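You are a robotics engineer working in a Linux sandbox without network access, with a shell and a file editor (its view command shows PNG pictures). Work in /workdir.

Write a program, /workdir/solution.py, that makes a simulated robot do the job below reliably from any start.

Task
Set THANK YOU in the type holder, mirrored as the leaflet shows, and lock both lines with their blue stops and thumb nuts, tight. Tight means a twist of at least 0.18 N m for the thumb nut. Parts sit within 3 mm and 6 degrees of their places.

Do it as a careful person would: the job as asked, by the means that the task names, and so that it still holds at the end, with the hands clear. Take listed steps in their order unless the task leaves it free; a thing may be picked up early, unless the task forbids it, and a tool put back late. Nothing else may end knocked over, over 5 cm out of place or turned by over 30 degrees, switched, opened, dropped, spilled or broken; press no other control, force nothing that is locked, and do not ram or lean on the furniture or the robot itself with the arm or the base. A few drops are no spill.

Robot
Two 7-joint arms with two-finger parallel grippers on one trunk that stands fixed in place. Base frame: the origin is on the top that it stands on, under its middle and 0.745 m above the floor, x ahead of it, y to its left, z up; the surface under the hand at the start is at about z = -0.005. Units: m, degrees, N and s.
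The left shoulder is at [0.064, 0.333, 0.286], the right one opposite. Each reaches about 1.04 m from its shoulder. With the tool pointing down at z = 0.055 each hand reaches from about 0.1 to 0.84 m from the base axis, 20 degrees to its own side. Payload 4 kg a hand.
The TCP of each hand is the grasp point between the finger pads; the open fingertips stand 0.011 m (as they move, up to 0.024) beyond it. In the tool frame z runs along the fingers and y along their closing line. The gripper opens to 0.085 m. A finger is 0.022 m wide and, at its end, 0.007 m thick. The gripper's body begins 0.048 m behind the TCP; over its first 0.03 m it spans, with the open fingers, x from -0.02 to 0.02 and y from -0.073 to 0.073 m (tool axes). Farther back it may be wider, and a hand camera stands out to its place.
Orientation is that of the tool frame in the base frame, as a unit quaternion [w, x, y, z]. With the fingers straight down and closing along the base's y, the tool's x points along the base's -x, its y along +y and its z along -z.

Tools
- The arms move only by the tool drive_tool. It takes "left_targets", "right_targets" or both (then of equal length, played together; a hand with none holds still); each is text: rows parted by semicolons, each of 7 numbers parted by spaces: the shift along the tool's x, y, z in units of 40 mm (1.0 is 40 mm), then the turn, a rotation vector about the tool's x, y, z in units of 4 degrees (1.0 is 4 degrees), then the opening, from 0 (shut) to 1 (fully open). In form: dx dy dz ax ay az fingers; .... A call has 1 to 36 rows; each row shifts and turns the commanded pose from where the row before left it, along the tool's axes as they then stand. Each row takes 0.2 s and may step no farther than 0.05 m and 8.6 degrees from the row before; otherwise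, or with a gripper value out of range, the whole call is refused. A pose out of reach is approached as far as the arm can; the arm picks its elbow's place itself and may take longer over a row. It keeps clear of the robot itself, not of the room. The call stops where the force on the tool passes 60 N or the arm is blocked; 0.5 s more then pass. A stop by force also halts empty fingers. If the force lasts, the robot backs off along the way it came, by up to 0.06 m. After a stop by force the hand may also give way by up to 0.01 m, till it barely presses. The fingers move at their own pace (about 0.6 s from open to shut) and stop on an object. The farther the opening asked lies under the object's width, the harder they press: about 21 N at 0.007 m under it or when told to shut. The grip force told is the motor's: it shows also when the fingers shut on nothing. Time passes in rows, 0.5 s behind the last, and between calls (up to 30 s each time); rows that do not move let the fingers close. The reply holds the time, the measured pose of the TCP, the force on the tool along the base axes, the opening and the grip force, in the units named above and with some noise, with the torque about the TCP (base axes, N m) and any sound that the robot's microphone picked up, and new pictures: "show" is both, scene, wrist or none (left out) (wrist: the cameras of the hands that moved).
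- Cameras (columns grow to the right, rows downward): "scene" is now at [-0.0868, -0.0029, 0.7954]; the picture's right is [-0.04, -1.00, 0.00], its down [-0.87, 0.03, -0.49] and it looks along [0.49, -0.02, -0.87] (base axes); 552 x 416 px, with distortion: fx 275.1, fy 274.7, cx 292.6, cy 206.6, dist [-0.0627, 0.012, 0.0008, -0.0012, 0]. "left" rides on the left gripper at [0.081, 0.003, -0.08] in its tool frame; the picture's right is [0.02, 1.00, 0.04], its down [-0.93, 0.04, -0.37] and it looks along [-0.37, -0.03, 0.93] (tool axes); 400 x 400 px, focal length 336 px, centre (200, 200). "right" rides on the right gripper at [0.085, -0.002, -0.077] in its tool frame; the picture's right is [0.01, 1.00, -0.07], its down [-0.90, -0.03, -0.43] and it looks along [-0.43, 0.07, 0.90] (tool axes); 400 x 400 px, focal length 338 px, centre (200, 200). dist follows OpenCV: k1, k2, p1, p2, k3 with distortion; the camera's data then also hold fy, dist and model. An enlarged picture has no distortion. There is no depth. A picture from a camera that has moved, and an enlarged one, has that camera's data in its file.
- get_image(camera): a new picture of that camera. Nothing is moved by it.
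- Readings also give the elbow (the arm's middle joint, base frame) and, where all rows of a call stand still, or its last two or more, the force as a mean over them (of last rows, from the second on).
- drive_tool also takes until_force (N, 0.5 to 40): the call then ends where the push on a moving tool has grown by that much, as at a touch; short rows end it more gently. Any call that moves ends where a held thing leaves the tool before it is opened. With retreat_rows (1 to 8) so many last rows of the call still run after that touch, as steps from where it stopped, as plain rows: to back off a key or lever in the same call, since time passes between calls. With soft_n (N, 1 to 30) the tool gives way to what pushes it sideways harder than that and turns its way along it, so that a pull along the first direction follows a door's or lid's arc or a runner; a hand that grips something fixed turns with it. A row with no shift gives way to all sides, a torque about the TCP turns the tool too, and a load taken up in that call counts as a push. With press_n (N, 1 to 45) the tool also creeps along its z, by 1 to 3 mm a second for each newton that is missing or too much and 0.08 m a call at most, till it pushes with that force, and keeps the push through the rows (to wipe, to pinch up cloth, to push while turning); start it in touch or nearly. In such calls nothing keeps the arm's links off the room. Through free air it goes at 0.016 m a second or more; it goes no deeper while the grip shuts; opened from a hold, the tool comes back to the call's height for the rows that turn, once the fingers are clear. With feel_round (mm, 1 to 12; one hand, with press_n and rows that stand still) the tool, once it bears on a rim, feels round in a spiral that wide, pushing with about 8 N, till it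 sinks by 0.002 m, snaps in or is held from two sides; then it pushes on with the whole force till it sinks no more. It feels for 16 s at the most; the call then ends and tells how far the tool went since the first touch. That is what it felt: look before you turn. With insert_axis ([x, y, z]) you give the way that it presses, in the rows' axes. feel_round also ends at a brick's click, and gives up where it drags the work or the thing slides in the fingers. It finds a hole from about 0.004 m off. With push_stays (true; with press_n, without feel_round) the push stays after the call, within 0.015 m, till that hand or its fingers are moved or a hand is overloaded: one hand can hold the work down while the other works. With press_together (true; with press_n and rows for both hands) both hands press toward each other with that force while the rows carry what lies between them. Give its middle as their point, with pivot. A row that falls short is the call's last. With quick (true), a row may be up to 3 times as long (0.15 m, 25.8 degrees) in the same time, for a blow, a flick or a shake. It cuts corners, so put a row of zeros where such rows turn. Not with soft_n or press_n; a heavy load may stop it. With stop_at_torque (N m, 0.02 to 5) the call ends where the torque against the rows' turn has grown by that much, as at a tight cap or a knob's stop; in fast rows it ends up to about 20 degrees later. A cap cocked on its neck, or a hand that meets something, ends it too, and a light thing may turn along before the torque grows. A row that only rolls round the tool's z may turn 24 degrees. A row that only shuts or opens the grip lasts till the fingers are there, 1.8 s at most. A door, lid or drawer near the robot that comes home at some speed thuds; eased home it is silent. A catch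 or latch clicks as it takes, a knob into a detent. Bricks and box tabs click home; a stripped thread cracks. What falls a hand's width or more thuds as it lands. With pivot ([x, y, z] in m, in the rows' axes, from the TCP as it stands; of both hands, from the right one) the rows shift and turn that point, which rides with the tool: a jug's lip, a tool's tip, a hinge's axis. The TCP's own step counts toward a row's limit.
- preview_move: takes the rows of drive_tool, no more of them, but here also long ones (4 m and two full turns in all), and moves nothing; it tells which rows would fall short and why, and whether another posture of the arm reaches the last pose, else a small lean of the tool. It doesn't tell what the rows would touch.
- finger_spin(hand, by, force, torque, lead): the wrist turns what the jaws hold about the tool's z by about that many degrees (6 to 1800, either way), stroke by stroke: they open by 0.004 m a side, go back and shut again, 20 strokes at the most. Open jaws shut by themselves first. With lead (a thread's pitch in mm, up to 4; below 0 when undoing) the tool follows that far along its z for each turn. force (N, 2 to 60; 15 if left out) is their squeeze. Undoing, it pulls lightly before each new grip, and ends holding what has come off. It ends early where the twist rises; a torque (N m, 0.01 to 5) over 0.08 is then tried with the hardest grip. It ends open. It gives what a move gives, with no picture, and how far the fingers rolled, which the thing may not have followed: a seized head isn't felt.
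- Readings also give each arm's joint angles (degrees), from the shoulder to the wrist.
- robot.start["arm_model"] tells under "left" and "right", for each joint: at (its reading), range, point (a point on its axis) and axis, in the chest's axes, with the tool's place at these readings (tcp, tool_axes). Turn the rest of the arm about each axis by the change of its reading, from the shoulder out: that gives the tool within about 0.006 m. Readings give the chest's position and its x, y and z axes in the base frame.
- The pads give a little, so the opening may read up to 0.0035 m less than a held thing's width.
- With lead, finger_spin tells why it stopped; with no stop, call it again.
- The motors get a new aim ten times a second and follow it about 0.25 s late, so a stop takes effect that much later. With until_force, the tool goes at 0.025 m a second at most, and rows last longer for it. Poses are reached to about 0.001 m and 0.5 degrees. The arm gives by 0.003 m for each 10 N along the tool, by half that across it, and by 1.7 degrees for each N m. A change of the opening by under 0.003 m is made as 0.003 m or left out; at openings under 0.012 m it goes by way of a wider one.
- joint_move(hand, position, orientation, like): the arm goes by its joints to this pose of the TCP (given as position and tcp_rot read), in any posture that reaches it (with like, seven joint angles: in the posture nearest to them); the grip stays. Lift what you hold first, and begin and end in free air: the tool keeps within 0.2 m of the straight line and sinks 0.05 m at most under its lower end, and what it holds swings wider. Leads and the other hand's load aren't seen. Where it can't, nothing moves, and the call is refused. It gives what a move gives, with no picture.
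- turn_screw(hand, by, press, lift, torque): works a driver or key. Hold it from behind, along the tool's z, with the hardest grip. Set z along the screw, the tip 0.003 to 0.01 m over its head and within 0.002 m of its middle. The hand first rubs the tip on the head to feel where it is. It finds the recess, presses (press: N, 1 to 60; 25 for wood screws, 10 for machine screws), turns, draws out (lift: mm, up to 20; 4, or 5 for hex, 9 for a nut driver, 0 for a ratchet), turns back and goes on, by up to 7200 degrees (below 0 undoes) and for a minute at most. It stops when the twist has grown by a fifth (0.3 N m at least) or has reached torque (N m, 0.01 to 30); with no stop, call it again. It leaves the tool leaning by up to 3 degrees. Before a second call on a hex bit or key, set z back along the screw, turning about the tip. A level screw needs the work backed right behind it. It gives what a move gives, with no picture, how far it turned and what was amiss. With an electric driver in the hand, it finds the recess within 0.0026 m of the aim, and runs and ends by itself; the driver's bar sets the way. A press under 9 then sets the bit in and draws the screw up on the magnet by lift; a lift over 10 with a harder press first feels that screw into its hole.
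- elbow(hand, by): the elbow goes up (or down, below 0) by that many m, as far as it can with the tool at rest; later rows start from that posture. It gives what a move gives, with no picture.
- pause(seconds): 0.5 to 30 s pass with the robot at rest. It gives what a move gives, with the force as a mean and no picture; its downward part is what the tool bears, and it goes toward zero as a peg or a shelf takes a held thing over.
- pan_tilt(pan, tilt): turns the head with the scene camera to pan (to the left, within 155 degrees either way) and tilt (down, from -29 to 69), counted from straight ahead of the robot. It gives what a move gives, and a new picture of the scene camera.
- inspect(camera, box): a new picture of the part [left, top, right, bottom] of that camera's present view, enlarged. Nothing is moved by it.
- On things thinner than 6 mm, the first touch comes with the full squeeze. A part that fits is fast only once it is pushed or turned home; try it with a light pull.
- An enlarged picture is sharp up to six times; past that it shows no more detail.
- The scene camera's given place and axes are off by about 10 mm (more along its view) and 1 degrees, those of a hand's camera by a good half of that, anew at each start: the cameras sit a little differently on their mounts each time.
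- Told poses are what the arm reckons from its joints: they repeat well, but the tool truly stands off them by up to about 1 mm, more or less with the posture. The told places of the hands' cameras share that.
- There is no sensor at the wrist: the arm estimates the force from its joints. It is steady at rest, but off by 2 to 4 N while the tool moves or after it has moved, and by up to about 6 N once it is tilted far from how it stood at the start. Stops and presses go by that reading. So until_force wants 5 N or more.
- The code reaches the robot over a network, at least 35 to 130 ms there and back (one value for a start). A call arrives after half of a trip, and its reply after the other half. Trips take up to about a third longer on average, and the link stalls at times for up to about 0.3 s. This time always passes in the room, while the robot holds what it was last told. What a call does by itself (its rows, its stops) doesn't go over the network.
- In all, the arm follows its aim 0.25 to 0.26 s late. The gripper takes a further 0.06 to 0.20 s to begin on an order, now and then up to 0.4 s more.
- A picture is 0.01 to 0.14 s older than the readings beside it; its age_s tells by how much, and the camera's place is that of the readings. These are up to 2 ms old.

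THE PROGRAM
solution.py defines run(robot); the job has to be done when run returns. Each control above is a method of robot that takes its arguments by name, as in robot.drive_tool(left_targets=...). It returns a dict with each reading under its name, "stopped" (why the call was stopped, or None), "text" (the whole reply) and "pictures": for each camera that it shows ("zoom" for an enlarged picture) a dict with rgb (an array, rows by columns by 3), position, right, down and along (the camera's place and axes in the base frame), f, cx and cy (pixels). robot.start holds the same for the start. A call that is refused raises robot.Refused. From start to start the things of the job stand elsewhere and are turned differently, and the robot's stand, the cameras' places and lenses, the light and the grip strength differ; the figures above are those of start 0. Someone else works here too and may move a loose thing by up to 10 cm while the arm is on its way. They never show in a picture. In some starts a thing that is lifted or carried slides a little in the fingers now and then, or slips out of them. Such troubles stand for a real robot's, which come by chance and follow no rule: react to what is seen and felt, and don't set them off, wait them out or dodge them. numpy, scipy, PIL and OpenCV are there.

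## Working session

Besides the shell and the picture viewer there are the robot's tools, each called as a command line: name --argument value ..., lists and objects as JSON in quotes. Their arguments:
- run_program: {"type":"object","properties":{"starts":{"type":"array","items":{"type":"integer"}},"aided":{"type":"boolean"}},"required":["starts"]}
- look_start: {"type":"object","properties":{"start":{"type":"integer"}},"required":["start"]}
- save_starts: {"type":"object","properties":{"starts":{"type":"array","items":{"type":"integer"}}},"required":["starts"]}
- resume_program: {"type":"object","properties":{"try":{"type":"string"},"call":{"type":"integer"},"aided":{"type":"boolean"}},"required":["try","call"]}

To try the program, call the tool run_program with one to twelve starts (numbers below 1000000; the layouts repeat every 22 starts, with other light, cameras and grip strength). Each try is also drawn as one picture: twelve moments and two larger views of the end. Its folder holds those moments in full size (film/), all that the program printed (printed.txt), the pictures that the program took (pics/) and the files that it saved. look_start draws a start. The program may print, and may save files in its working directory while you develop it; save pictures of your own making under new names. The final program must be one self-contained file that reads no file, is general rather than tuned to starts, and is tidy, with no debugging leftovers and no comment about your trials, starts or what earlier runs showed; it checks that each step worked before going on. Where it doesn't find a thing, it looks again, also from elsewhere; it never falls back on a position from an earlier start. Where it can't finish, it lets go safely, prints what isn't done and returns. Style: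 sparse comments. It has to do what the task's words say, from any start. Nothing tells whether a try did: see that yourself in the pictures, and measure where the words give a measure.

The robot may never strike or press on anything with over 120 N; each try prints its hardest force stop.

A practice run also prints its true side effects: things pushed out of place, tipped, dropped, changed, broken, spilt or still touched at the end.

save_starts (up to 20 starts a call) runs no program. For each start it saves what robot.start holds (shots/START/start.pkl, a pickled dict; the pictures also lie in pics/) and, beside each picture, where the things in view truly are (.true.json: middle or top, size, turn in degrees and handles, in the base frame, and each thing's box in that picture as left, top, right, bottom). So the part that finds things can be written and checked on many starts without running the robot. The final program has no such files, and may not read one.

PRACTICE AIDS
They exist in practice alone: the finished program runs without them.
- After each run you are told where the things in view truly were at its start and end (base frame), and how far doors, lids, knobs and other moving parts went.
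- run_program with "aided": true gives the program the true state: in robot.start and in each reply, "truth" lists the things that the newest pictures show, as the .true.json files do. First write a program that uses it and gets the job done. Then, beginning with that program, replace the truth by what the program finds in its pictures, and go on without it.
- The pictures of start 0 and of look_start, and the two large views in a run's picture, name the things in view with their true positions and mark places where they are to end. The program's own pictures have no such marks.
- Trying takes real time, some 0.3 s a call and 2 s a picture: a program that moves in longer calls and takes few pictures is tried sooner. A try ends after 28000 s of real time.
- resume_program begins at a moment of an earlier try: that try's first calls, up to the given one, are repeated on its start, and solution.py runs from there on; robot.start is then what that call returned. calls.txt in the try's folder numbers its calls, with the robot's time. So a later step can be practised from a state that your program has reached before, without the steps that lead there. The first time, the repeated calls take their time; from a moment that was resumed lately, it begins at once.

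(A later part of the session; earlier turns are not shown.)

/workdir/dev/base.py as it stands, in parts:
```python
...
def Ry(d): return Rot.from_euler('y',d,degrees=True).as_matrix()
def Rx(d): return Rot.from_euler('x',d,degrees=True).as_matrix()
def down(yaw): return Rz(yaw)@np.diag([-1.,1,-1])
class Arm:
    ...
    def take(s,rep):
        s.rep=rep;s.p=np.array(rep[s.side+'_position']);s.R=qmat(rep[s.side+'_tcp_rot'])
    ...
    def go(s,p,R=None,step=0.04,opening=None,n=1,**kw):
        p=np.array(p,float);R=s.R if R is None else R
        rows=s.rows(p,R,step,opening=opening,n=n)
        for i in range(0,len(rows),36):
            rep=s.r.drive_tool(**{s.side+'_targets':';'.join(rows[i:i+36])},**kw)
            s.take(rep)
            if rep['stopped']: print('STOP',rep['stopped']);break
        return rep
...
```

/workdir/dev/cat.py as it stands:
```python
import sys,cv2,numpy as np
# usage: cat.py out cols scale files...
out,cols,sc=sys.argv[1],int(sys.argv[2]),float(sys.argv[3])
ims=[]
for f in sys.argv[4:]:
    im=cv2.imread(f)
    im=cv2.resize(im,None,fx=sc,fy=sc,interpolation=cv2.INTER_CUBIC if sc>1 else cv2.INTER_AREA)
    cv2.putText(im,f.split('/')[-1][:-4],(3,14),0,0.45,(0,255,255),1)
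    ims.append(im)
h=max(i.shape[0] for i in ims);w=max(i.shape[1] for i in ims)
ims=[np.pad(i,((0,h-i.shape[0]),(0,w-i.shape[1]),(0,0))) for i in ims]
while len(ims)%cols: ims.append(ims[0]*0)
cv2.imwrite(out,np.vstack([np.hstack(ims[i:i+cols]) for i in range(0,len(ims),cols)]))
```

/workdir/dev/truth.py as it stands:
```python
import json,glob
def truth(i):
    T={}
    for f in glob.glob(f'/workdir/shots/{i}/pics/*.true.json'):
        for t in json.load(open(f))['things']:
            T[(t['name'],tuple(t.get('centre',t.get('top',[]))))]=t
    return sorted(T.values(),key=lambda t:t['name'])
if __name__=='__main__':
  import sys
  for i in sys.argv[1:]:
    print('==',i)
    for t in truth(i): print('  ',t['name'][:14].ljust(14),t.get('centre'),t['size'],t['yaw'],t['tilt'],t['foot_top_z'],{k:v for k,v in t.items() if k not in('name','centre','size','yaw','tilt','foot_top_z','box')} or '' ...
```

```bash
cd /workdir; head -c 2600 runs/004_start0/printed.txt; echo; ls runs/004_start0/pics/*.png | xargs -n1 basename | tr '\n' ' '; python3 dev/cat.py dev/a.png 4 1 $(ls runs/004_start0/pics/*.png | sed -n 4,12p);  python3 dev/cat.py dev/b.png 4 1 $(ls runs/004_start0/pics/*zoom.png | sed -n 9,30p)
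```

```text
time_s: 3.3
left_position: [0.3509, 0.65, 0.4009]
left_tcp_rot: [0.001, 0.0, 1.0, 0.0]
left_wrist_force: [-1.6, -1.5, -0.5]
left_ft_torque: [0.24, -0.21, 0.08]
left_opening: 0.0851
left_grip_force: 0.0
left_joint angles: [-6.2, 24.7, 69.7, 71.5, -23.5, 98.6, -109.7]
left_elbow: [0.239, 0.359, 0.666]
right_position: [0.4443, -0.1167, 0.2936]
right_tcp_rot: [0.0, 0.0, 1.0, 0.0]
right_wrist_force: [-0.2, -0.1, -0.2]
right_ft_torque: [0.01, -0.03, 0.02]
right_opening: 0.0851
right_grip_force: 0.1
right_joint angles: [7.2, 21.9, -31.5, 85.3, 11.6, 76.1, 140.4]
right_elbow: [0.2131, -0.317, 0.677]
left joints allow a turn about the tool's z of: [310.0, -90.0]
chest position: [0.0001, -0.0, 0.2859]
chest axes: [[1.0, 0.0, 0.0], [0.0, 1.0, 0.0], [0.0, 0.0, 1.0]]
head pan, tilt: [-2.3, 60.7]
[-0.26596229  0.32843608 -0.90630779]
[0.43952792 0.15274195 0.34277954]
time_s: 15.8
left_position: [0.3509, 0.6499, 0.4008]
left_tcp_rot: [0.001, 0.0, 1.0, 0.0]
left_wrist_force: [-1.6, -1.5, -0.4]
left_ft_torque: [0.23, -0.2, 0.06]
left_opening: 0.0851
left_grip_force: 0.1
left_joint angles: [-6.2, 24.7, 69.7, 71.5, -23.5, 98.6, -109.7]
left_elbow: [0.239, 0.359, 0.666]
right_position: [0.4394, 0.1523, 0.3433]
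right_tcp_rot: [-0.094, 0.882, -0.419, -0.194]
right_wrist_force: [1.0, 2.3, -0.8]
right_ft_torque: [-0.05, 0.16, 0.23]
right_opening: 0.0851
right_grip_force: 0.2
right_joint angles: [38.3, 42.6, -3.2, 42.3, -22.8, 93.9, -93.3]
right_elbow: [0.2869, -0.1579, 0.596]
chest position: [0.0001, -0.0, 0.2859]
chest axes: [[1.0, 0.0, 0.0], [0.0, 1.0, 0.0], [0.0, 0.0, 1.0]]
head pan, tilt: [-2.3, 60.7]
{'stopped': None, 'text': '3.33 times; it has an f, cx and cy of its own', '3.33 times; it has an f, cx and cy of its own': '', 'truth': [{'name': 'letter t type', 'centre': [0.449, 0.152, 0.015], 'size': [0.015, 0.021, 0.024], 'yaw': 76.0, 'tilt': 0, 'foot_top_z': [0.003, 0.027]}, {'name': 'letter h type', 'centre': [0.363, 0.185, 0.007], 'size': [0.017, 0.021, 0.024], 'yaw': -166.0, 'tilt': 0, 'foot_top_z': [-0.005, 0.018]}, {'name': 'letter a type', 'centre': [0.563, -0.002, 0.007], 'size': [0.019, 0.021, 0.024], 'yaw': 93.0, 'tilt': 0, 'foot_top_z': [-0.005, 0.018]}, {'name': 'letter n type', 'centre': [0.625, 0.111, 0.007], 'size': [0.017, 0.021, 0.024], 'yaw': 153.0, 'tilt': 0, 'foot_top_z': [-0.005, 0.018]}, {'name': 'letter k type', 'centre': [0.51, -0.049, 0.007], 'size': [0.016, 0.021, 0.024], 'yaw': -154.0, 'tilt': 0, 'foot_top_z': [-0.005, 0.018]}, {'name': 'letter y type', 'centre': [0.414, -0.128, 0.007], 'size': [0.018, 0.021, 0.024], 'yaw': -105.0, 'tilt': 0, 
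000_left.png 000_right.png 000_scene.png 004_right.png 005_zoom.png 006_zoom.png 007_zoom.png 008_zoom.png 009_zoom.png 010_zoom.png 011_zoom.png 012_zoom.png 014_right.png 015_zoom.png 016_zoom.png 019_right.png 020_zoom.png 022_right.png 023_zoom.png 026_right.png 027_zoom.png 029_right.png 030_zoom.png 033_right.png 034_zoom.png 036_right.png 037_zoom.png 040_right.png 041_zoom.png 043_right.png 044_zoom.png 046_right.png 047_zoom.png 048_zoom.png 
```

View /workdir/dev/a.png

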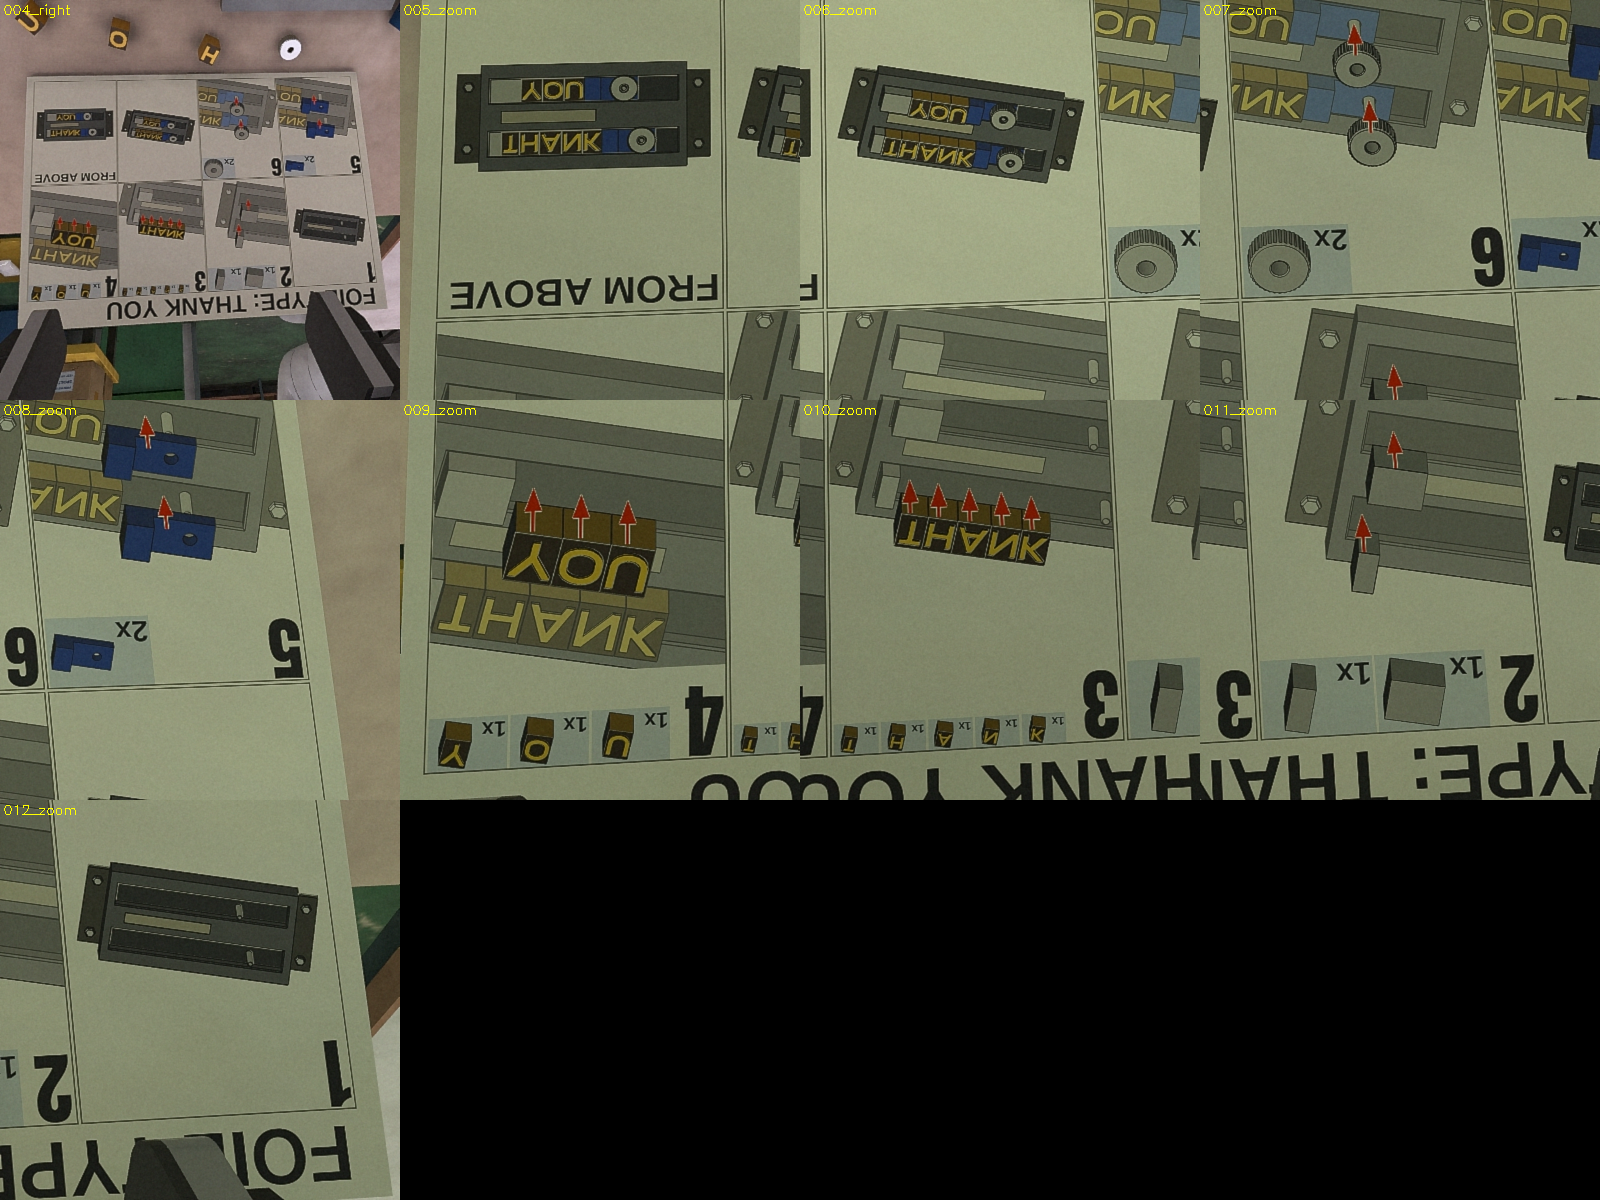

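View /workdir/dev/b.png

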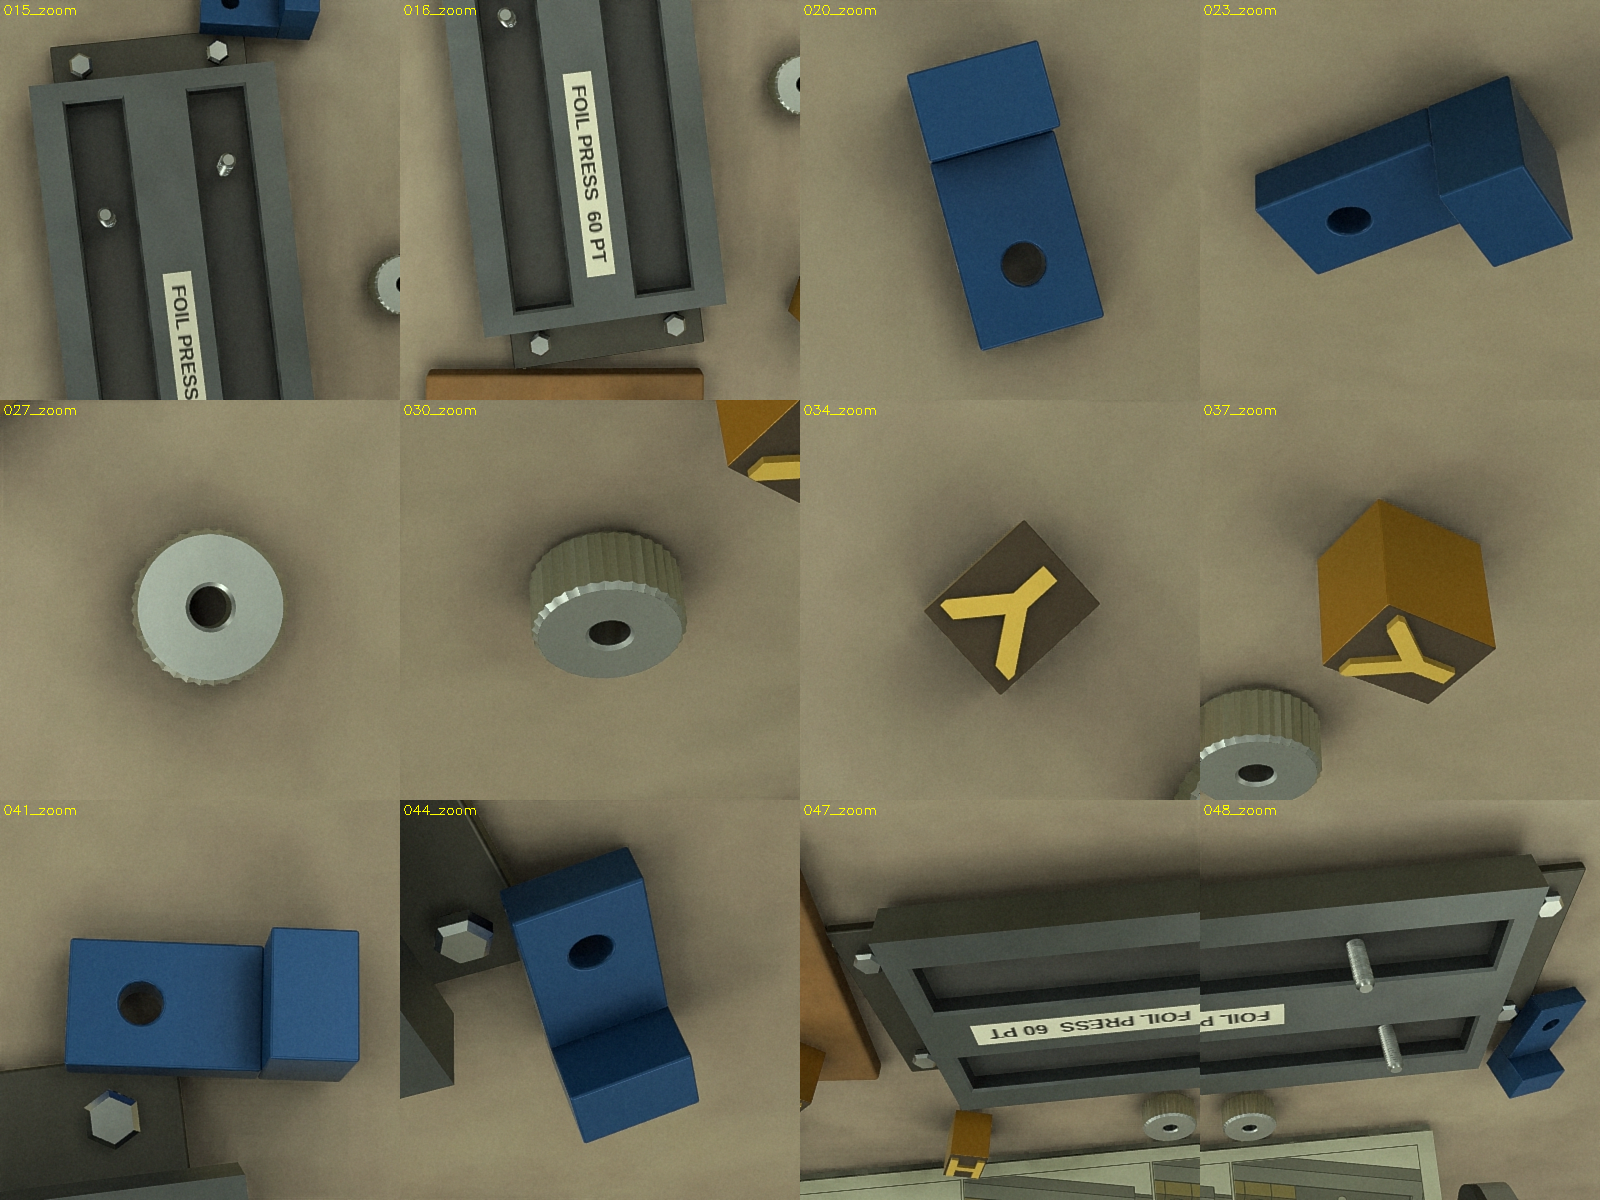

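```bash
cd /workdir; cat > dev/top.py <<'E'
import pickle,sys,numpy as np,cv2
sys.path.insert(0,'dev')
from truth import truth
def project(pic,P):
    d=np.asarray(P)-pic['position'];z=d@pic['along'];x=(d@pic['right'])/z;y=(d@pic['down'])/z
    if 'dist' in pic:
        k1,k2,p1,p2,k3=pic['dist'];r2=x*x+y*y;g=1+k1*r2+k2*r2**2+k3*r2**3
        x,y=x*g+2*p1*x*y+p2*(r2+2*x*x),y*g+p1*(r2+2*y*y)+2*p2*x*y
    return np.stack([pic['cx']+pic['f']*x,pic['cy']+pic.get('fy',pic['f'])*y],-1)
ims=[]
for i in range(22):
    d=pickle.load(open(f'shots/{i}/start.pkl','rb'));pic=d['pictures']['scene']
    y0=0.05 if d['head pan, tilt'][0]<-15 else 0.5
    res=0.0022;N=410
    Y,X=np.meshgrid(y0-np.arange(N)*res,0.72-np.arange(N)*res)
    uv=project(pic,np.stack([X,Y,0*X+0.005],-1)).astype(np.float32)
    im=cv2.remap(pic['rgb'][:,:,::-1].copy(),uv[...,0],uv[...,1],cv2.INTER_CUBIC)
    px=lambda x,y:(int((y0-y)/res),int((0.72-x)/res))
    for s,c in((1,(255,0,0)),(-1,(0,0,255))):
        for r in(0.046,0.245,0.73): cv2.circle(im,px(0.06,0.33*s),int(r/res),c,1)
    for t in truth(i):
        n=t['name'];c=t['centre']
        a=np.radians(t['yaw']);R=np.array([[np.cos(a),-np.sin(a)],[np.sin(a),np.cos(a)]])
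        q=np.array([px(*(np.array(c[:2])+R@(np.array(t['size'][:2])*k/2))) for k in([1,1],[1,-1],[-1,-1],[-1,1])])
        cv2.polylines(im,[q],True,(255,0,255),1)
    cv2.putText(im,str(i),(5,25),0,0.9,(0,255,255),2)
    ims.append(im)
while len(ims)%12: ims.append(ims[0]*0)
for k in range(2): cv2.imwrite(f'dev/m{k}.png',np.vstack([np.hstack(ims[i:i+4]) for i in range(12*k,12*k+12,4)]))
E
python3 dev/top.py
```

```text
(no output)
```

View /workdir/dev/m0.png

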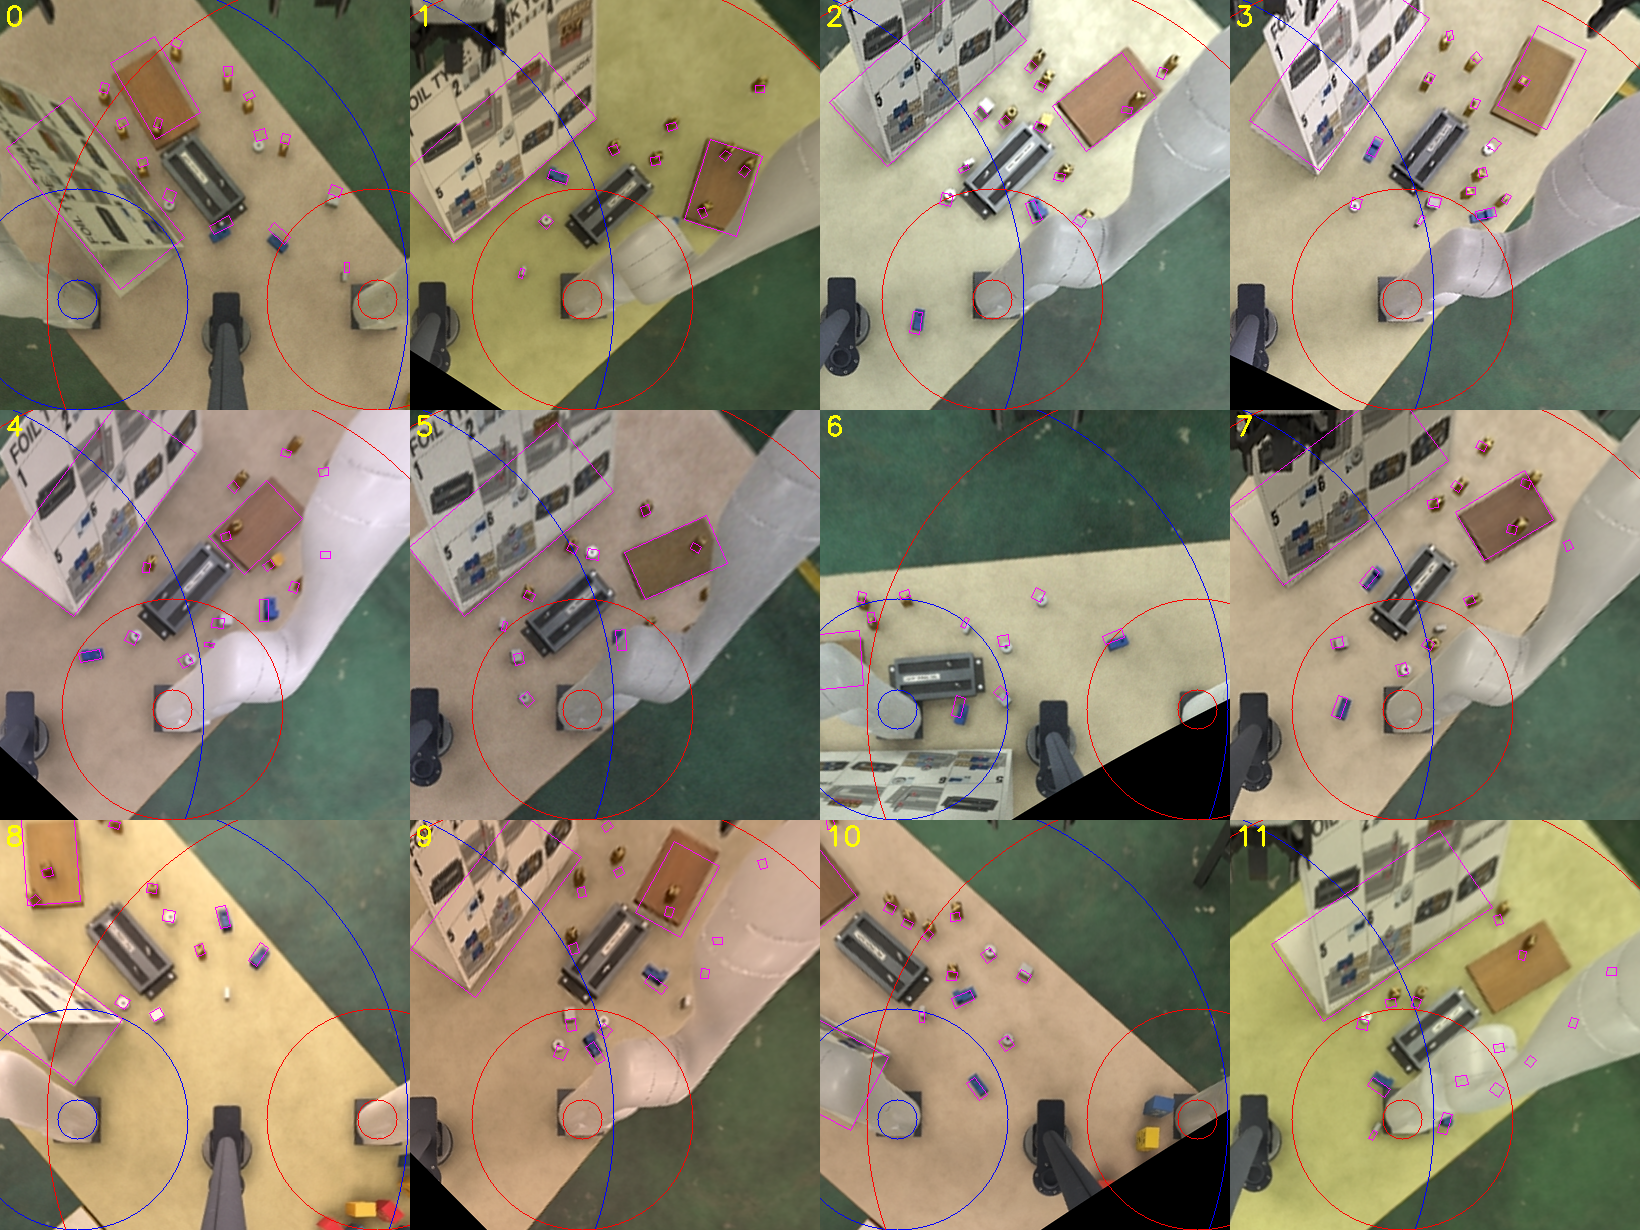

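View /workdir/dev/m1.png

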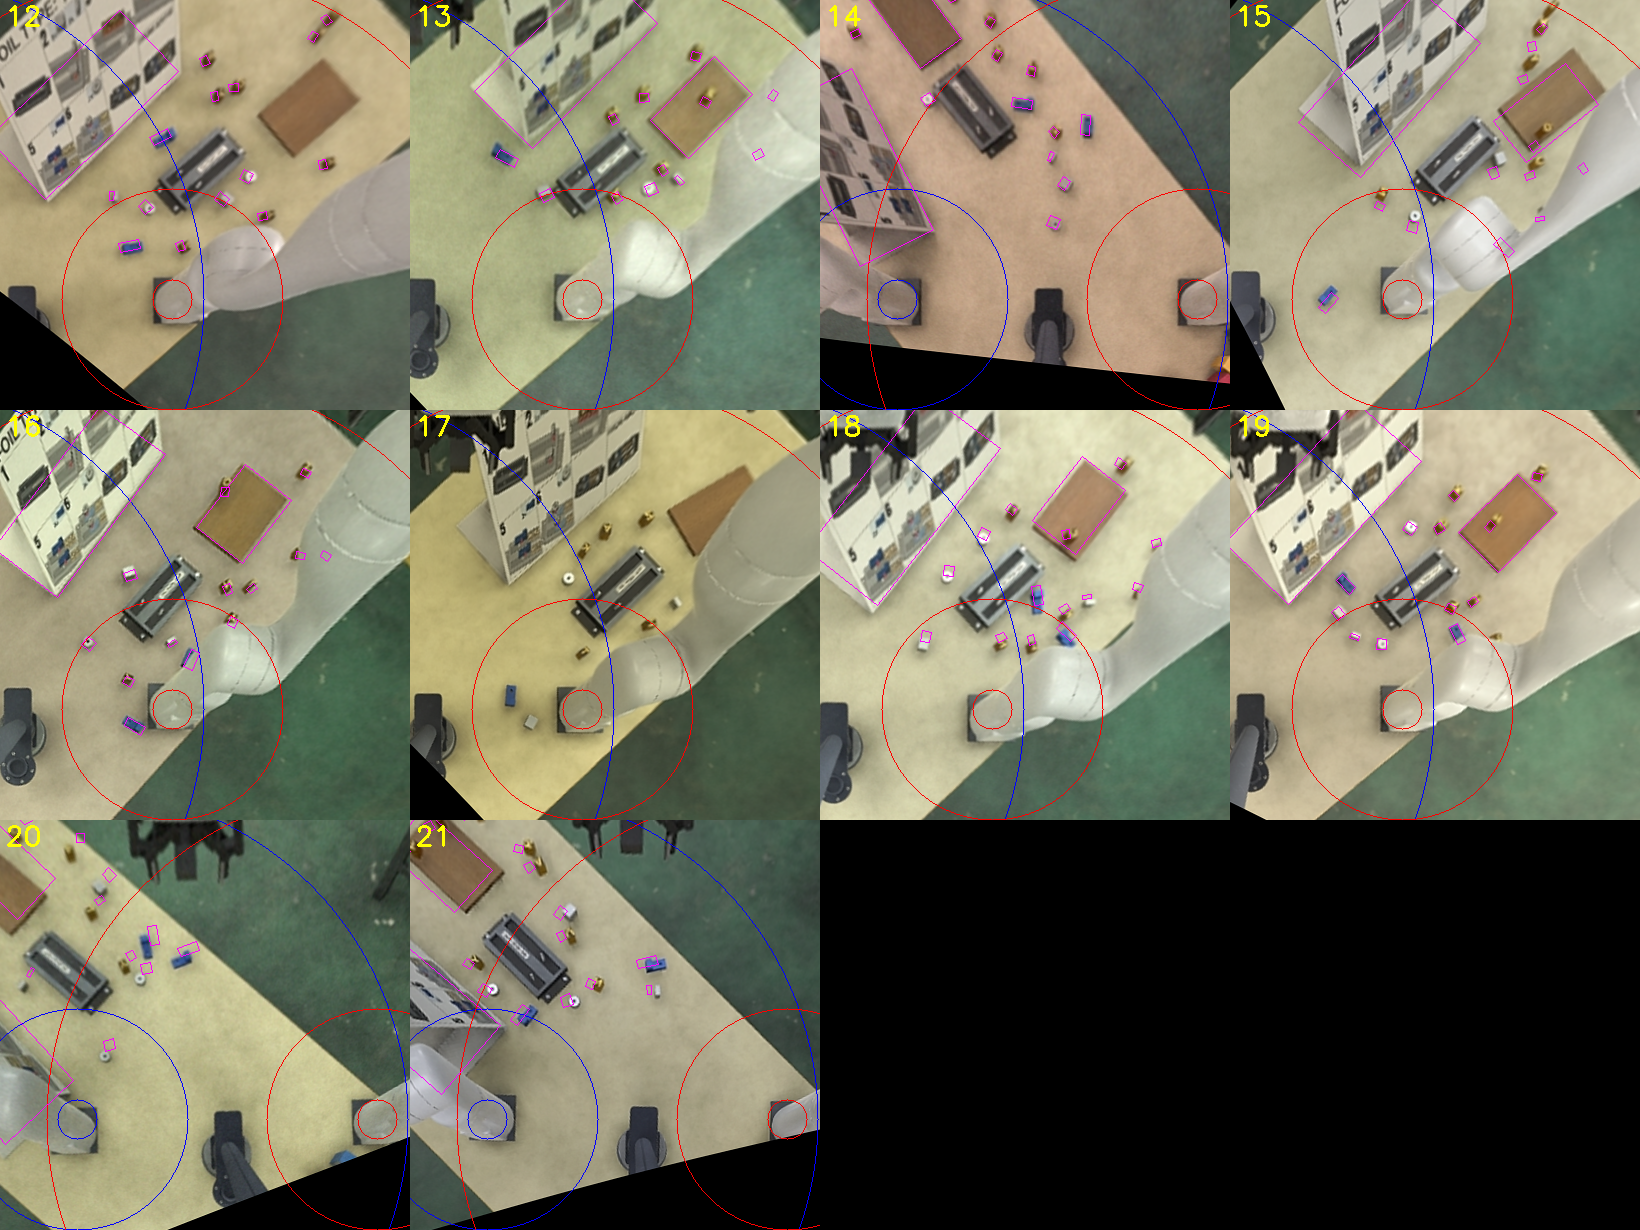

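```bash
cd /workdir; cat runs/004_start0/pics/019_right.json runs/004_start0/pics/020_zoom.json; echo; cat runs/003_start15/pics/000_scene.json runs/003_start15/pics/005_zoom.json; cat dev/base.py > solution.py; cat >> solution.py <<'E'
def run(robot):
    A=Arm(robot,'right');L=Arm(robot,'left')
    def st(a,tag=''): print(tag,a.rep['time_s'],a.p,np.round(Rot.from_matrix(a.R@down(0).T).as_rotvec(degrees=True),1),a.rep[a.side+'_joint angles'],a.rep[a.side+'_elbow'],a.rep[a.side+'_wrist_force'])
    def pv(a,p,R):
        rows=a.rows(np.array(p),R,step=0.3,ang=60)
        r=robot.preview_move(**{a.side+'_targets':';'.join(rows)});print('PV',p,len(rows),r['text'])
        return r
    L.go(L.p+[0,0,0.12]);st(L)
    A.go([0.3,-0.7,0.3],down(-100));st(A)
    A.go([0.35,-0.55,0.2],down(-220));st(A)
    for i in range(3):
        A.take(robot.drive_tool(right_targets='0 0 0 0 0 0 1'));st(A,'zero')
    for i in range(3):
        A.go([0.35,-0.55,0.2],down(-220));st(A,'corr')
    for i in range(3):
        A.take(robot.drive_tool(right_targets='0 0 0.005 0 0 0 1'));st(A,'0.2mm')
    r=pv(A,[0.32,-0.33,0.04],down(180));print({k:v for k,v in r.items() if k!='text'})
    for x in (0.30,0.29,0.28,0.26): pv(A,[x,-0.33,0.04],down(180))
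    for x in (0.78,0.79,0.80): pv(A,[x,-0.33,0.04],down(180))
    for x in (0.2,0.16,0.14,0.12): pv(A,[x,-0.33,0.02],Ry(40)@down(180))
    pv(A,[0.35,-0.55,0.2],down(-41))
    A.go([0.3,-0.33,0.12],Ry(30)@down(180));st(A)
    A.go([0.2,-0.33,0.12],Ry(30)@down(180));st(A)
    A.go([0.2,-0.33,0.12],Ry(30)@down(90));st(A)
    A.go([0.35,-0.55,0.2],down(90));st(A)
    A.go([0.06,-0.75,0.3],down(90));st(A)
    L.go([0.3,-0.2,0.37],down(90));st(L)
    L.go([0.15,-0.17,0.3],down(90));st(L)
    for y in (-0.18,-0.2,-0.22,-0.24,-0.26):
        pv(L,[0.06,y,0.02],down(0))
    for y in (-0.2,-0.22,-0.24,-0.26):
        pv(L,[0.06,y,0.02],Rx(-30)@down(0))
    for x in (0.15,0.1,0.06):
        pv(L,[x,0,0.02],down(180))
    for y in (-0.36,-0.38,-0.40): pv(L,[0.24,y,0.05],down(130))
    L.go([0.24,-0.36,0.1],down(130));st(L)
    L.go([0.24,-0.37,0.08],down(130));st(L)
    L.go([0.24,-0.39,0.08],down(130),show='both');st(L);print(L.rep['text'][:300])
E
```

```text
{"position": [0.2137, -0.1282, 0.224], "right": [-0.5478, 0.8337, 0.0689], "down": [0.8358, 0.549, 0.003], "along": [-0.0354, 0.0592, -0.9977], "f": 338.0, "cx": 200.0, "cy": 200.0, "age_s": 0.114}{"position": [0.2138, -0.1281, 0.224], "right": [-0.5479, 0.8337, 0.0688], "down": [0.8358, 0.5491, 0.0028], "along": [-0.0355, 0.059, -0.9977], "f": 1352.1, "cx": 200.0, "cy": 200.0, "age_s": 0.097}
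{"position": [-0.1264, -0.0683, 0.7981], "right": [-0.8972, -0.4416, 0.0], "down": [-0.3771, 0.766, -0.5206], "along": [0.2299, -0.4671, -0.8538], "f": 317.7, "cx": 286.0, "cy": 215.8, "fy": 318.7, "dist": [-0.0767, 0.0006, -0.0005, 0.0006, 0], "model": "radial", "age_s": 0.038}{"position": [-0.1264, -0.0683, 0.7981], "right": [-0.8972, -0.4416, 0.0], "down": [-0.3771, 0.766, -0.5206], "along": [0.2299, -0.4671, -0.8538], "f": 1637.8, "cx": 724.3, "cy": 317.0, "age_s": 0.049}
```

run_program --starts '[1]'

```text
start 1: the program ran to its end; ended at 27 s after 50 calls; force stops 0; side effects: none; picture: runs/005_start1/film.png
truly, at the start (base frame, m): letter h type middle [0.524, -0.72, 0.005], turned -179.0 degrees; letter a type middle [0.342, -0.686, 0.014], turned -130.0 degrees; letter n type middle [0.377, -0.644, 0.014], turned 49.0 degrees; letter k type middle [0.252, -0.594, 0.014], turned 113.0 degrees; letter y type middle [0.366, -0.491, 0.005], turned 7.0 degrees; letter o type middle [0.39, -0.399, 0.005], turned 110.0 degrees; letter u type middle [0.441, -0.527, 0.005], turned 17.0 degrees; short spacing block middle [0.119, -0.196, 0.003], turned -101.0 degrees; end stop middle [0.331, -0.276, 0.003], turned 73.0 degrees; thumb nut middle [0.232, -0.249, 0.0], turned 47.0 degrees; leaflet middle [0.395, -0.14, 0.126], turned -49.0 degrees; type board middle [0.306, -0.639, -0.001], turned -18.0 degrees
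truly, at the end (base frame, m): letter t type middle [0.157, -0.553, 0.005], turned 6.0 degrees; letter a type middle [0.342, -0.686, 0.014], turned -130.0 degrees; letter n type middle [0.377, -0.644, 0.014], turned 49.0 degrees; letter k type middle [0.252, -0.594, 0.014], turned 113.0 degrees; letter y type middle [0.366, -0.491, 0.005], turned 7.0 degrees; short spacing block middle [0.119, -0.196, 0.003], turned -101.0 degrees; end stop middle [0.331, -0.276, 0.003], turned 73.0 degrees; end stop middle [0.226, -0.516, 0.003], turned -106.0 degrees; thumb nut middle [0.232, -0.249, 0.0], turned 47.0 degrees; type board middle [0.306, -0.639, -0.001], turned -18.0 degrees; leaflet middle [0.395, -0.14, 0.126], turned -49.0 degrees
 22.0 degrees; no clear posture reaches the last pose from here)
PV [0.06, -0.2, 0.02] 2 every row is in reach
PV [0.06, -0.22, 0.02] 2 every row is in reach
PV [0.06, -0.24, 0.02] 2 left hand would fall short: row 2 (row 2: the arm would meet the robot's body; short by 0.048 m and 15.0 degrees; no clear posture reaches the last pose from here; it does with the tool turned by [-30.0, 0.0, 0.0] degrees about the base axes)
PV [0.06, -0.26, 0.02] 2 left hand would fall short: row 1, 2 (row 1: the arm would meet the other arm; short by 0.06 m and 19.0 degrees; no clear posture reaches the last pose from here)
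PV [0.15, 0, 0.02] 2 every row is in reach
PV [0.1, 0, 0.02] 2 every row is in reach
PV [0.06, 0, 0.02] 2 left hand would fall short: row 2 (row 2: the arm would meet the robot's body; short by 0.024 m and 6.0 degrees; no clear posture reaches the last pose from here; it does with the tool turned by [-11.0, 11.0, 0.0] degrees about the base axes)
PV [0.24, -0.36, 0.05] 2 left hand would fall short: row 1, 2 (row 1: the arm would meet the other arm; short by 0.042 m and 5.0 degrees; no clear posture reaches the last pose from here; it does with the tool turned by [-15.0, 1.0, 0.0] degrees about the base axes)
PV [0.24, -0.38, 0.05] 2 left hand would fall short: row 1, 2 (row 1: the arm would meet the other arm; short by 0.061 m and 7.0 degrees; no clear posture reaches the last pose from here; it does with the tool turned by [-23.0, -19.0, 0.0] degrees about the base axes)
PV [0.24, -0.4, 0.05] 2 left hand would fall short: row 1, 2 (row 1: the arm would meet the other arm; short by 0.076 m and 9.0 degrees; no clear posture reaches the last pose from here; it does with the tool turned by [-30.0, 3.0, 0.0] degrees about the base axes)
 24.9 [ 0.1808 -0.2346  0.2322] [  0.    0.  103.3] [82.0, 39.9, 8.7, 62.6, -5.7, 77.9, 2.6] [0.1029, 0.0632, 0.608] [0.1, 1.1, -2.4]
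 25.9 [ 0.1805 -0.2346  0.2334] [-3.000e-01  1.000e-01  1.032e+02] [82.1, 39.7, 8.7, 62.8, -5.7, 77.7, 2.6] [0.1031, 0.0642, 0.609] [0.2, -0.2, -2.6]
 26.6 [ 0.1805 -0.2346  0.2333] [-1.000e-01  1.000e-01  1.032e+02] [82.1, 39.7, 8.7, 62.8, -5.7, 77.7, 2.6] [0.1031, 0.0642, 0.609] [0.3, -0.1, -2.7]
time_s: 26.6
left_position: [0.1805, -0.2346, 0.2333]
left_tcp_rot: [0.001, 0.784, -0.621, 0.001]
left_wrist_force: [0.3, -0.1, -2.7]
left_ft_torque: [-0.14, 0.04, -0.09]
left_opening: 0.0853
left_grip_force: 0.1
left_joint angles: [82.1, 39.7, 8.7, 62.8, -5.7, 77.7, 2.6]
left_elbow: [0.1031, 0.0642
```

```bash
cd /workdir; head -36 runs/005_start1/printed.txt; tail -6 runs/005_start1/calls.txt; python3 dev/cat.py dev/a.png 3 1 runs/005_start1/film/{05,07,11}*.png
```

```text
 1.2 [ 0.3732 -0.0439  0.3757] [-0.1  0.1  0. ] [43.8, 25.0, -10.6, 62.3, 4.4, 93.1, 126.8] [0.1909, 0.212, 0.6679] [0.4, -0.1, -2.2]
 5.3 [ 0.2988 -0.7005  0.3002] [ 3.000e-01 -1.000e-01 -1.001e+02] [-10.3, 48.8, 100.7, 86.7, -48.9, 100.4, -175.2] [0.373, -0.3999, 0.558] [-1.0, -0.8, 0.8]
 6.3 [ 0.3038 -0.6837  0.2885] [-1.000e-01 -3.000e-01 -1.127e+02] [-13.1, 65.2, 120.9, 90.4, -61.7, 117.4, -175.2] [0.4309, -0.4319, 0.4582] [-0.2, 0.0, 0.4]
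zero 7.8 [ 0.3044 -0.683   0.2885] [ 1.000e-01 -3.000e-01 -1.127e+02] [-13.0, 65.1, 120.8, 90.4, -61.6, 117.4, -175.3] [0.4311, -0.431, 0.458] [-0.5, -1.0, 0.5]
zero 8.5 [ 0.3043 -0.683   0.2884] [ 1.000e-01 -3.000e-01 -1.127e+02] [-13.0, 65.1, 120.8, 90.4, -61.6, 117.4, -175.3] [0.4311, -0.431, 0.458] [-0.6, -1.0, 0.5]
zero 9.3 [ 0.3043 -0.683   0.2884] [ 1.000e-01 -3.000e-01 -1.127e+02] [-13.0, 65.1, 120.8, 90.4, -61.6, 117.4, -175.3] [0.4311, -0.431, 0.458] [-0.5, -1.0, 0.5]
corr 10.0 [ 0.3035 -0.6826  0.2872] [ 1.000e-01 -1.000e-01 -1.132e+02] [-13.0, 65.2, 120.8, 90.8, -61.6, 117.3, -175.5] [0.4311, -0.4311, 0.4571] [-1.0, -0.9, 1.7]
corr 10.8 [ 0.3027 -0.6818  0.2863] [ 1.000e-01 -1.000e-01 -1.132e+02] [-12.9, 65.3, 120.8, 91.1, -61.5, 117.2, -175.3] [0.4311, -0.4311, 0.4571] [-0.4, -1.2, 1.4]
corr 11.6 [ 0.3023 -0.6809  0.286 ] [   0.4   -0.7 -113.7] [-12.7, 65.2, 121.1, 91.8, -61.6, 117.0, -175.4] [0.4322, -0.4288, 0.4569] [0.2, -0.4, 0.5]
0.2mm 12.3 [ 0.3022 -0.6809  0.2859] [   0.4   -0.7 -113.7] [-12.8, 65.2, 121.1, 91.8, -61.6, 117.0, -175.4] [0.4322, -0.4288, 0.4569] [0.3, -0.5, 0.6]
0.2mm 13.1 [ 0.3022 -0.6809  0.2859] [   0.4   -0.7 -113.7] [-12.8, 65.2, 121.1, 91.8, -61.6, 117.0, -175.4] [0.4322, -0.4288, 0.4569] [0.2, -0.5, 0.5]
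0.2mm 13.8 [ 0.3022 -0.6809  0.2859] [   0.4   -0.7 -113.7] [-12.8, 65.2, 121.1, 91.8, -61.6, 117.0, -175.4] [0.4322, -0.4288, 0.4569] [0.2, -0.5, 0.5]
PV [0.32, -0.33, 0.04] 2 right hand would fall short: row 1, 2 (row 1: joint 6, 7 at its end (1 is at the shoulder); short by 0.203 m and 32.0 degrees; another posture of the arm reaches the last pose)
{'stopped': None, 'right hand would fall short': 'row 1, 2 (row 1: joint 6, 7 at its end (1 is at the shoulder); short by 0.203 m and 32.0 degrees; another posture of the arm reaches the last pose)', 'pictures': {}}
PV [0.3, -0.33, 0.04] 2 right hand would fall short: row 1, 2 (row 1: joint 6, 7 at its end (1 is at the shoulder); short by 0.202 m and 32.0 degrees; another posture of the arm reaches the last pose)
PV [0.29, -0.33, 0.04] 2 right hand would fall short: row 1, 2 (row 1: joint 6, 7 at its end (1 is at the shoulder); short by 0.202 m and 32.0 degrees; another posture of the arm reaches the last pose)
PV [0.28, -0.33, 0.04] 2 right hand would fall short: row 1, 2 (row 1: joint 6, 7 at its end (1 is at the shoulder); short by 0.192 m and 31.0 degrees; no clear posture reaches the last pose from here; it does with the tool turned by [15.0, 0.0, 0.0] degrees about the base axes)
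PV [0.26, -0.33, 0.04] 2 right hand would fall short: row 1, 2 (row 1: joint 6, 7 at its end (1 is at the shoulder); short by 0.193 m and 31.0 degrees; no clear posture reaches the last pose from here; it does with the tool turned by [-11.0, 11.0, 0.0] degrees about the base axes)
PV [0.78, -0.33, 0.04] 3 right hand would fall short: row 1, 2, 3 (row 1: joint 6, 7 at its end (1 is at the shoulder); short by 0.212 m and 22.0 degrees; another posture of the arm reaches the last pose)
PV [0.79, -0.33, 0.04] 3 right hand would fall short: row 1, 2, 3 (row 1: joint 6, 7 at its end (1 is at the shoulder); short by 0.214 m and 22.0 degrees; another posture of the arm reaches the last pose)
PV [0.8, -0.33, 0.04] 3 right hand would fall short: row 1, 2, 3 (row 1: joint 6, 7 at its end (1 is at the shoulder); short by 0.217 m and 22.0 degrees; no clear posture reaches the last pose from here; it does with the tool turned by [0.0, -15.0, 0.0] degrees about the base axes)
PV [0.2, -0.33, 0.02] 2 right hand would fall short: row 1, 2 (row 1: joint 6, 7 at its end (1 is at the shoulder); short by 0.18 m and 31.0 degrees; another posture of the arm reaches the last pose)
PV [0.16, -0.33, 0.02] 2 right hand would fall short: row 1, 2 (row 1: joint 6, 7 at its end (1 is at the shoulder); short by 0.138 m and 23.0 degrees; another posture of the arm reaches the last pose)
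PV [0.14, -0.33, 0.02] 2 right hand would fall short: row 1, 2 (row 1: joint 6, 7 at its end (1 is at the shoulder); short by 0.116 m and 19.0 degrees; another posture of the arm reaches the last pose)
PV [0.12, -0.33, 0.02] 2 right hand would fall short: row 1, 2 (row 1: joint 6, 7 at its end (1 is at the shoulder); short by 0.083 m and 14.0 degrees; another posture of the arm reaches the last pose)
PV [0.35, -0.55, 0.2] 2 every row is in reach
 15.2 [ 0.3006 -0.672   0.2806] [  -1.1   -0.8 -115.2] [-11.5, 67.0, 123.2, 93.9, -61.4, 117.4, -175.5] [0.4391, -0.4229, 0.4449] [-0.8, -1.0, 0.6]
 16.0 [ 0.2945 -0.6543  0.2719] [  -2.9   -1.  -117.7] [-9.3, 69.3, 126.2, 98.2, -60.0, 117.3, -175.3] [0.448, -0.4089, 0.4302] [0.5, -0.8, 0.9]
 16.8 [ 0.2926 -0.6518  0.2708] [  -2.6   -1.5 -118.6] [-9.0, 69.4, 126.6, 99.2, -59.9, 117.1, -175.4] [0.448, -0.4069, 0.429] [-0.5, 0.4, 0.9]
 17.5 [ 0.2917 -0.6509  0.2693] [  -2.6   -1.5 -118.6] [-9.0, 69.4, 126.6, 99.5, -59.8, 117.0, -175.3] [0.4491, -0.4069, 0.429] [-0.1, 0.4, 0.2]
 18.3 [ 0.2902 -0.6517  0.27  ] [  -2.6   -1.4 -119.2] [-9.2, 69.4, 126.6, 99.5, -59.8, 117.0, -175.5] [0.448, -0.4081, 0.4291] [-0.4, -0.8, -0.1]
 21.2 [ 0.3007 -0.2002  0.3687] [ 0.3 -0.4 90.2] [67.8, 41.5, 7.4, 34.3, -4.8, 104.7, 26.5] [0.1711, 0.0732, 0.5998] [0.1, 1.5, -1.6]
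 22.9 [ 0.1495 -0.1701  0.3011] [-0.1  0.3 89.9] [83.3, 27.7, 6.4, 71.0, -3.2, 81.2, 12.9] [0.0879, 0.1361, 0.6579] [1.1, -1.3, -1.2]
PV [0.06, -0.18, 0.02] 2 every row is in reach
PV [0.06, -0.2, 0.02] 2 left hand would fall short: row 1, 2 (row 1: the arm would meet the other arm; short by 0.054 m and 16.0 degrees; another posture of the arm reaches the last pose)
PV [0.06, -0.22, 0.02] 2 left hand would fall short: row 1, 2 (row 1: the arm would meet the other arm; short by 0.062 m and 19.0 degrees; no clear posture reaches the last pose from here; it does with the tool turned by [-30.0, 0.0, 0.0] degrees about the base axes)
45 23.6 s preview_move
46 23.7 s preview_move
47 23.8 s preview_move
48 24.9 s drive_tool
49 25.9 s drive_tool
50 26.6 s drive_tool
```

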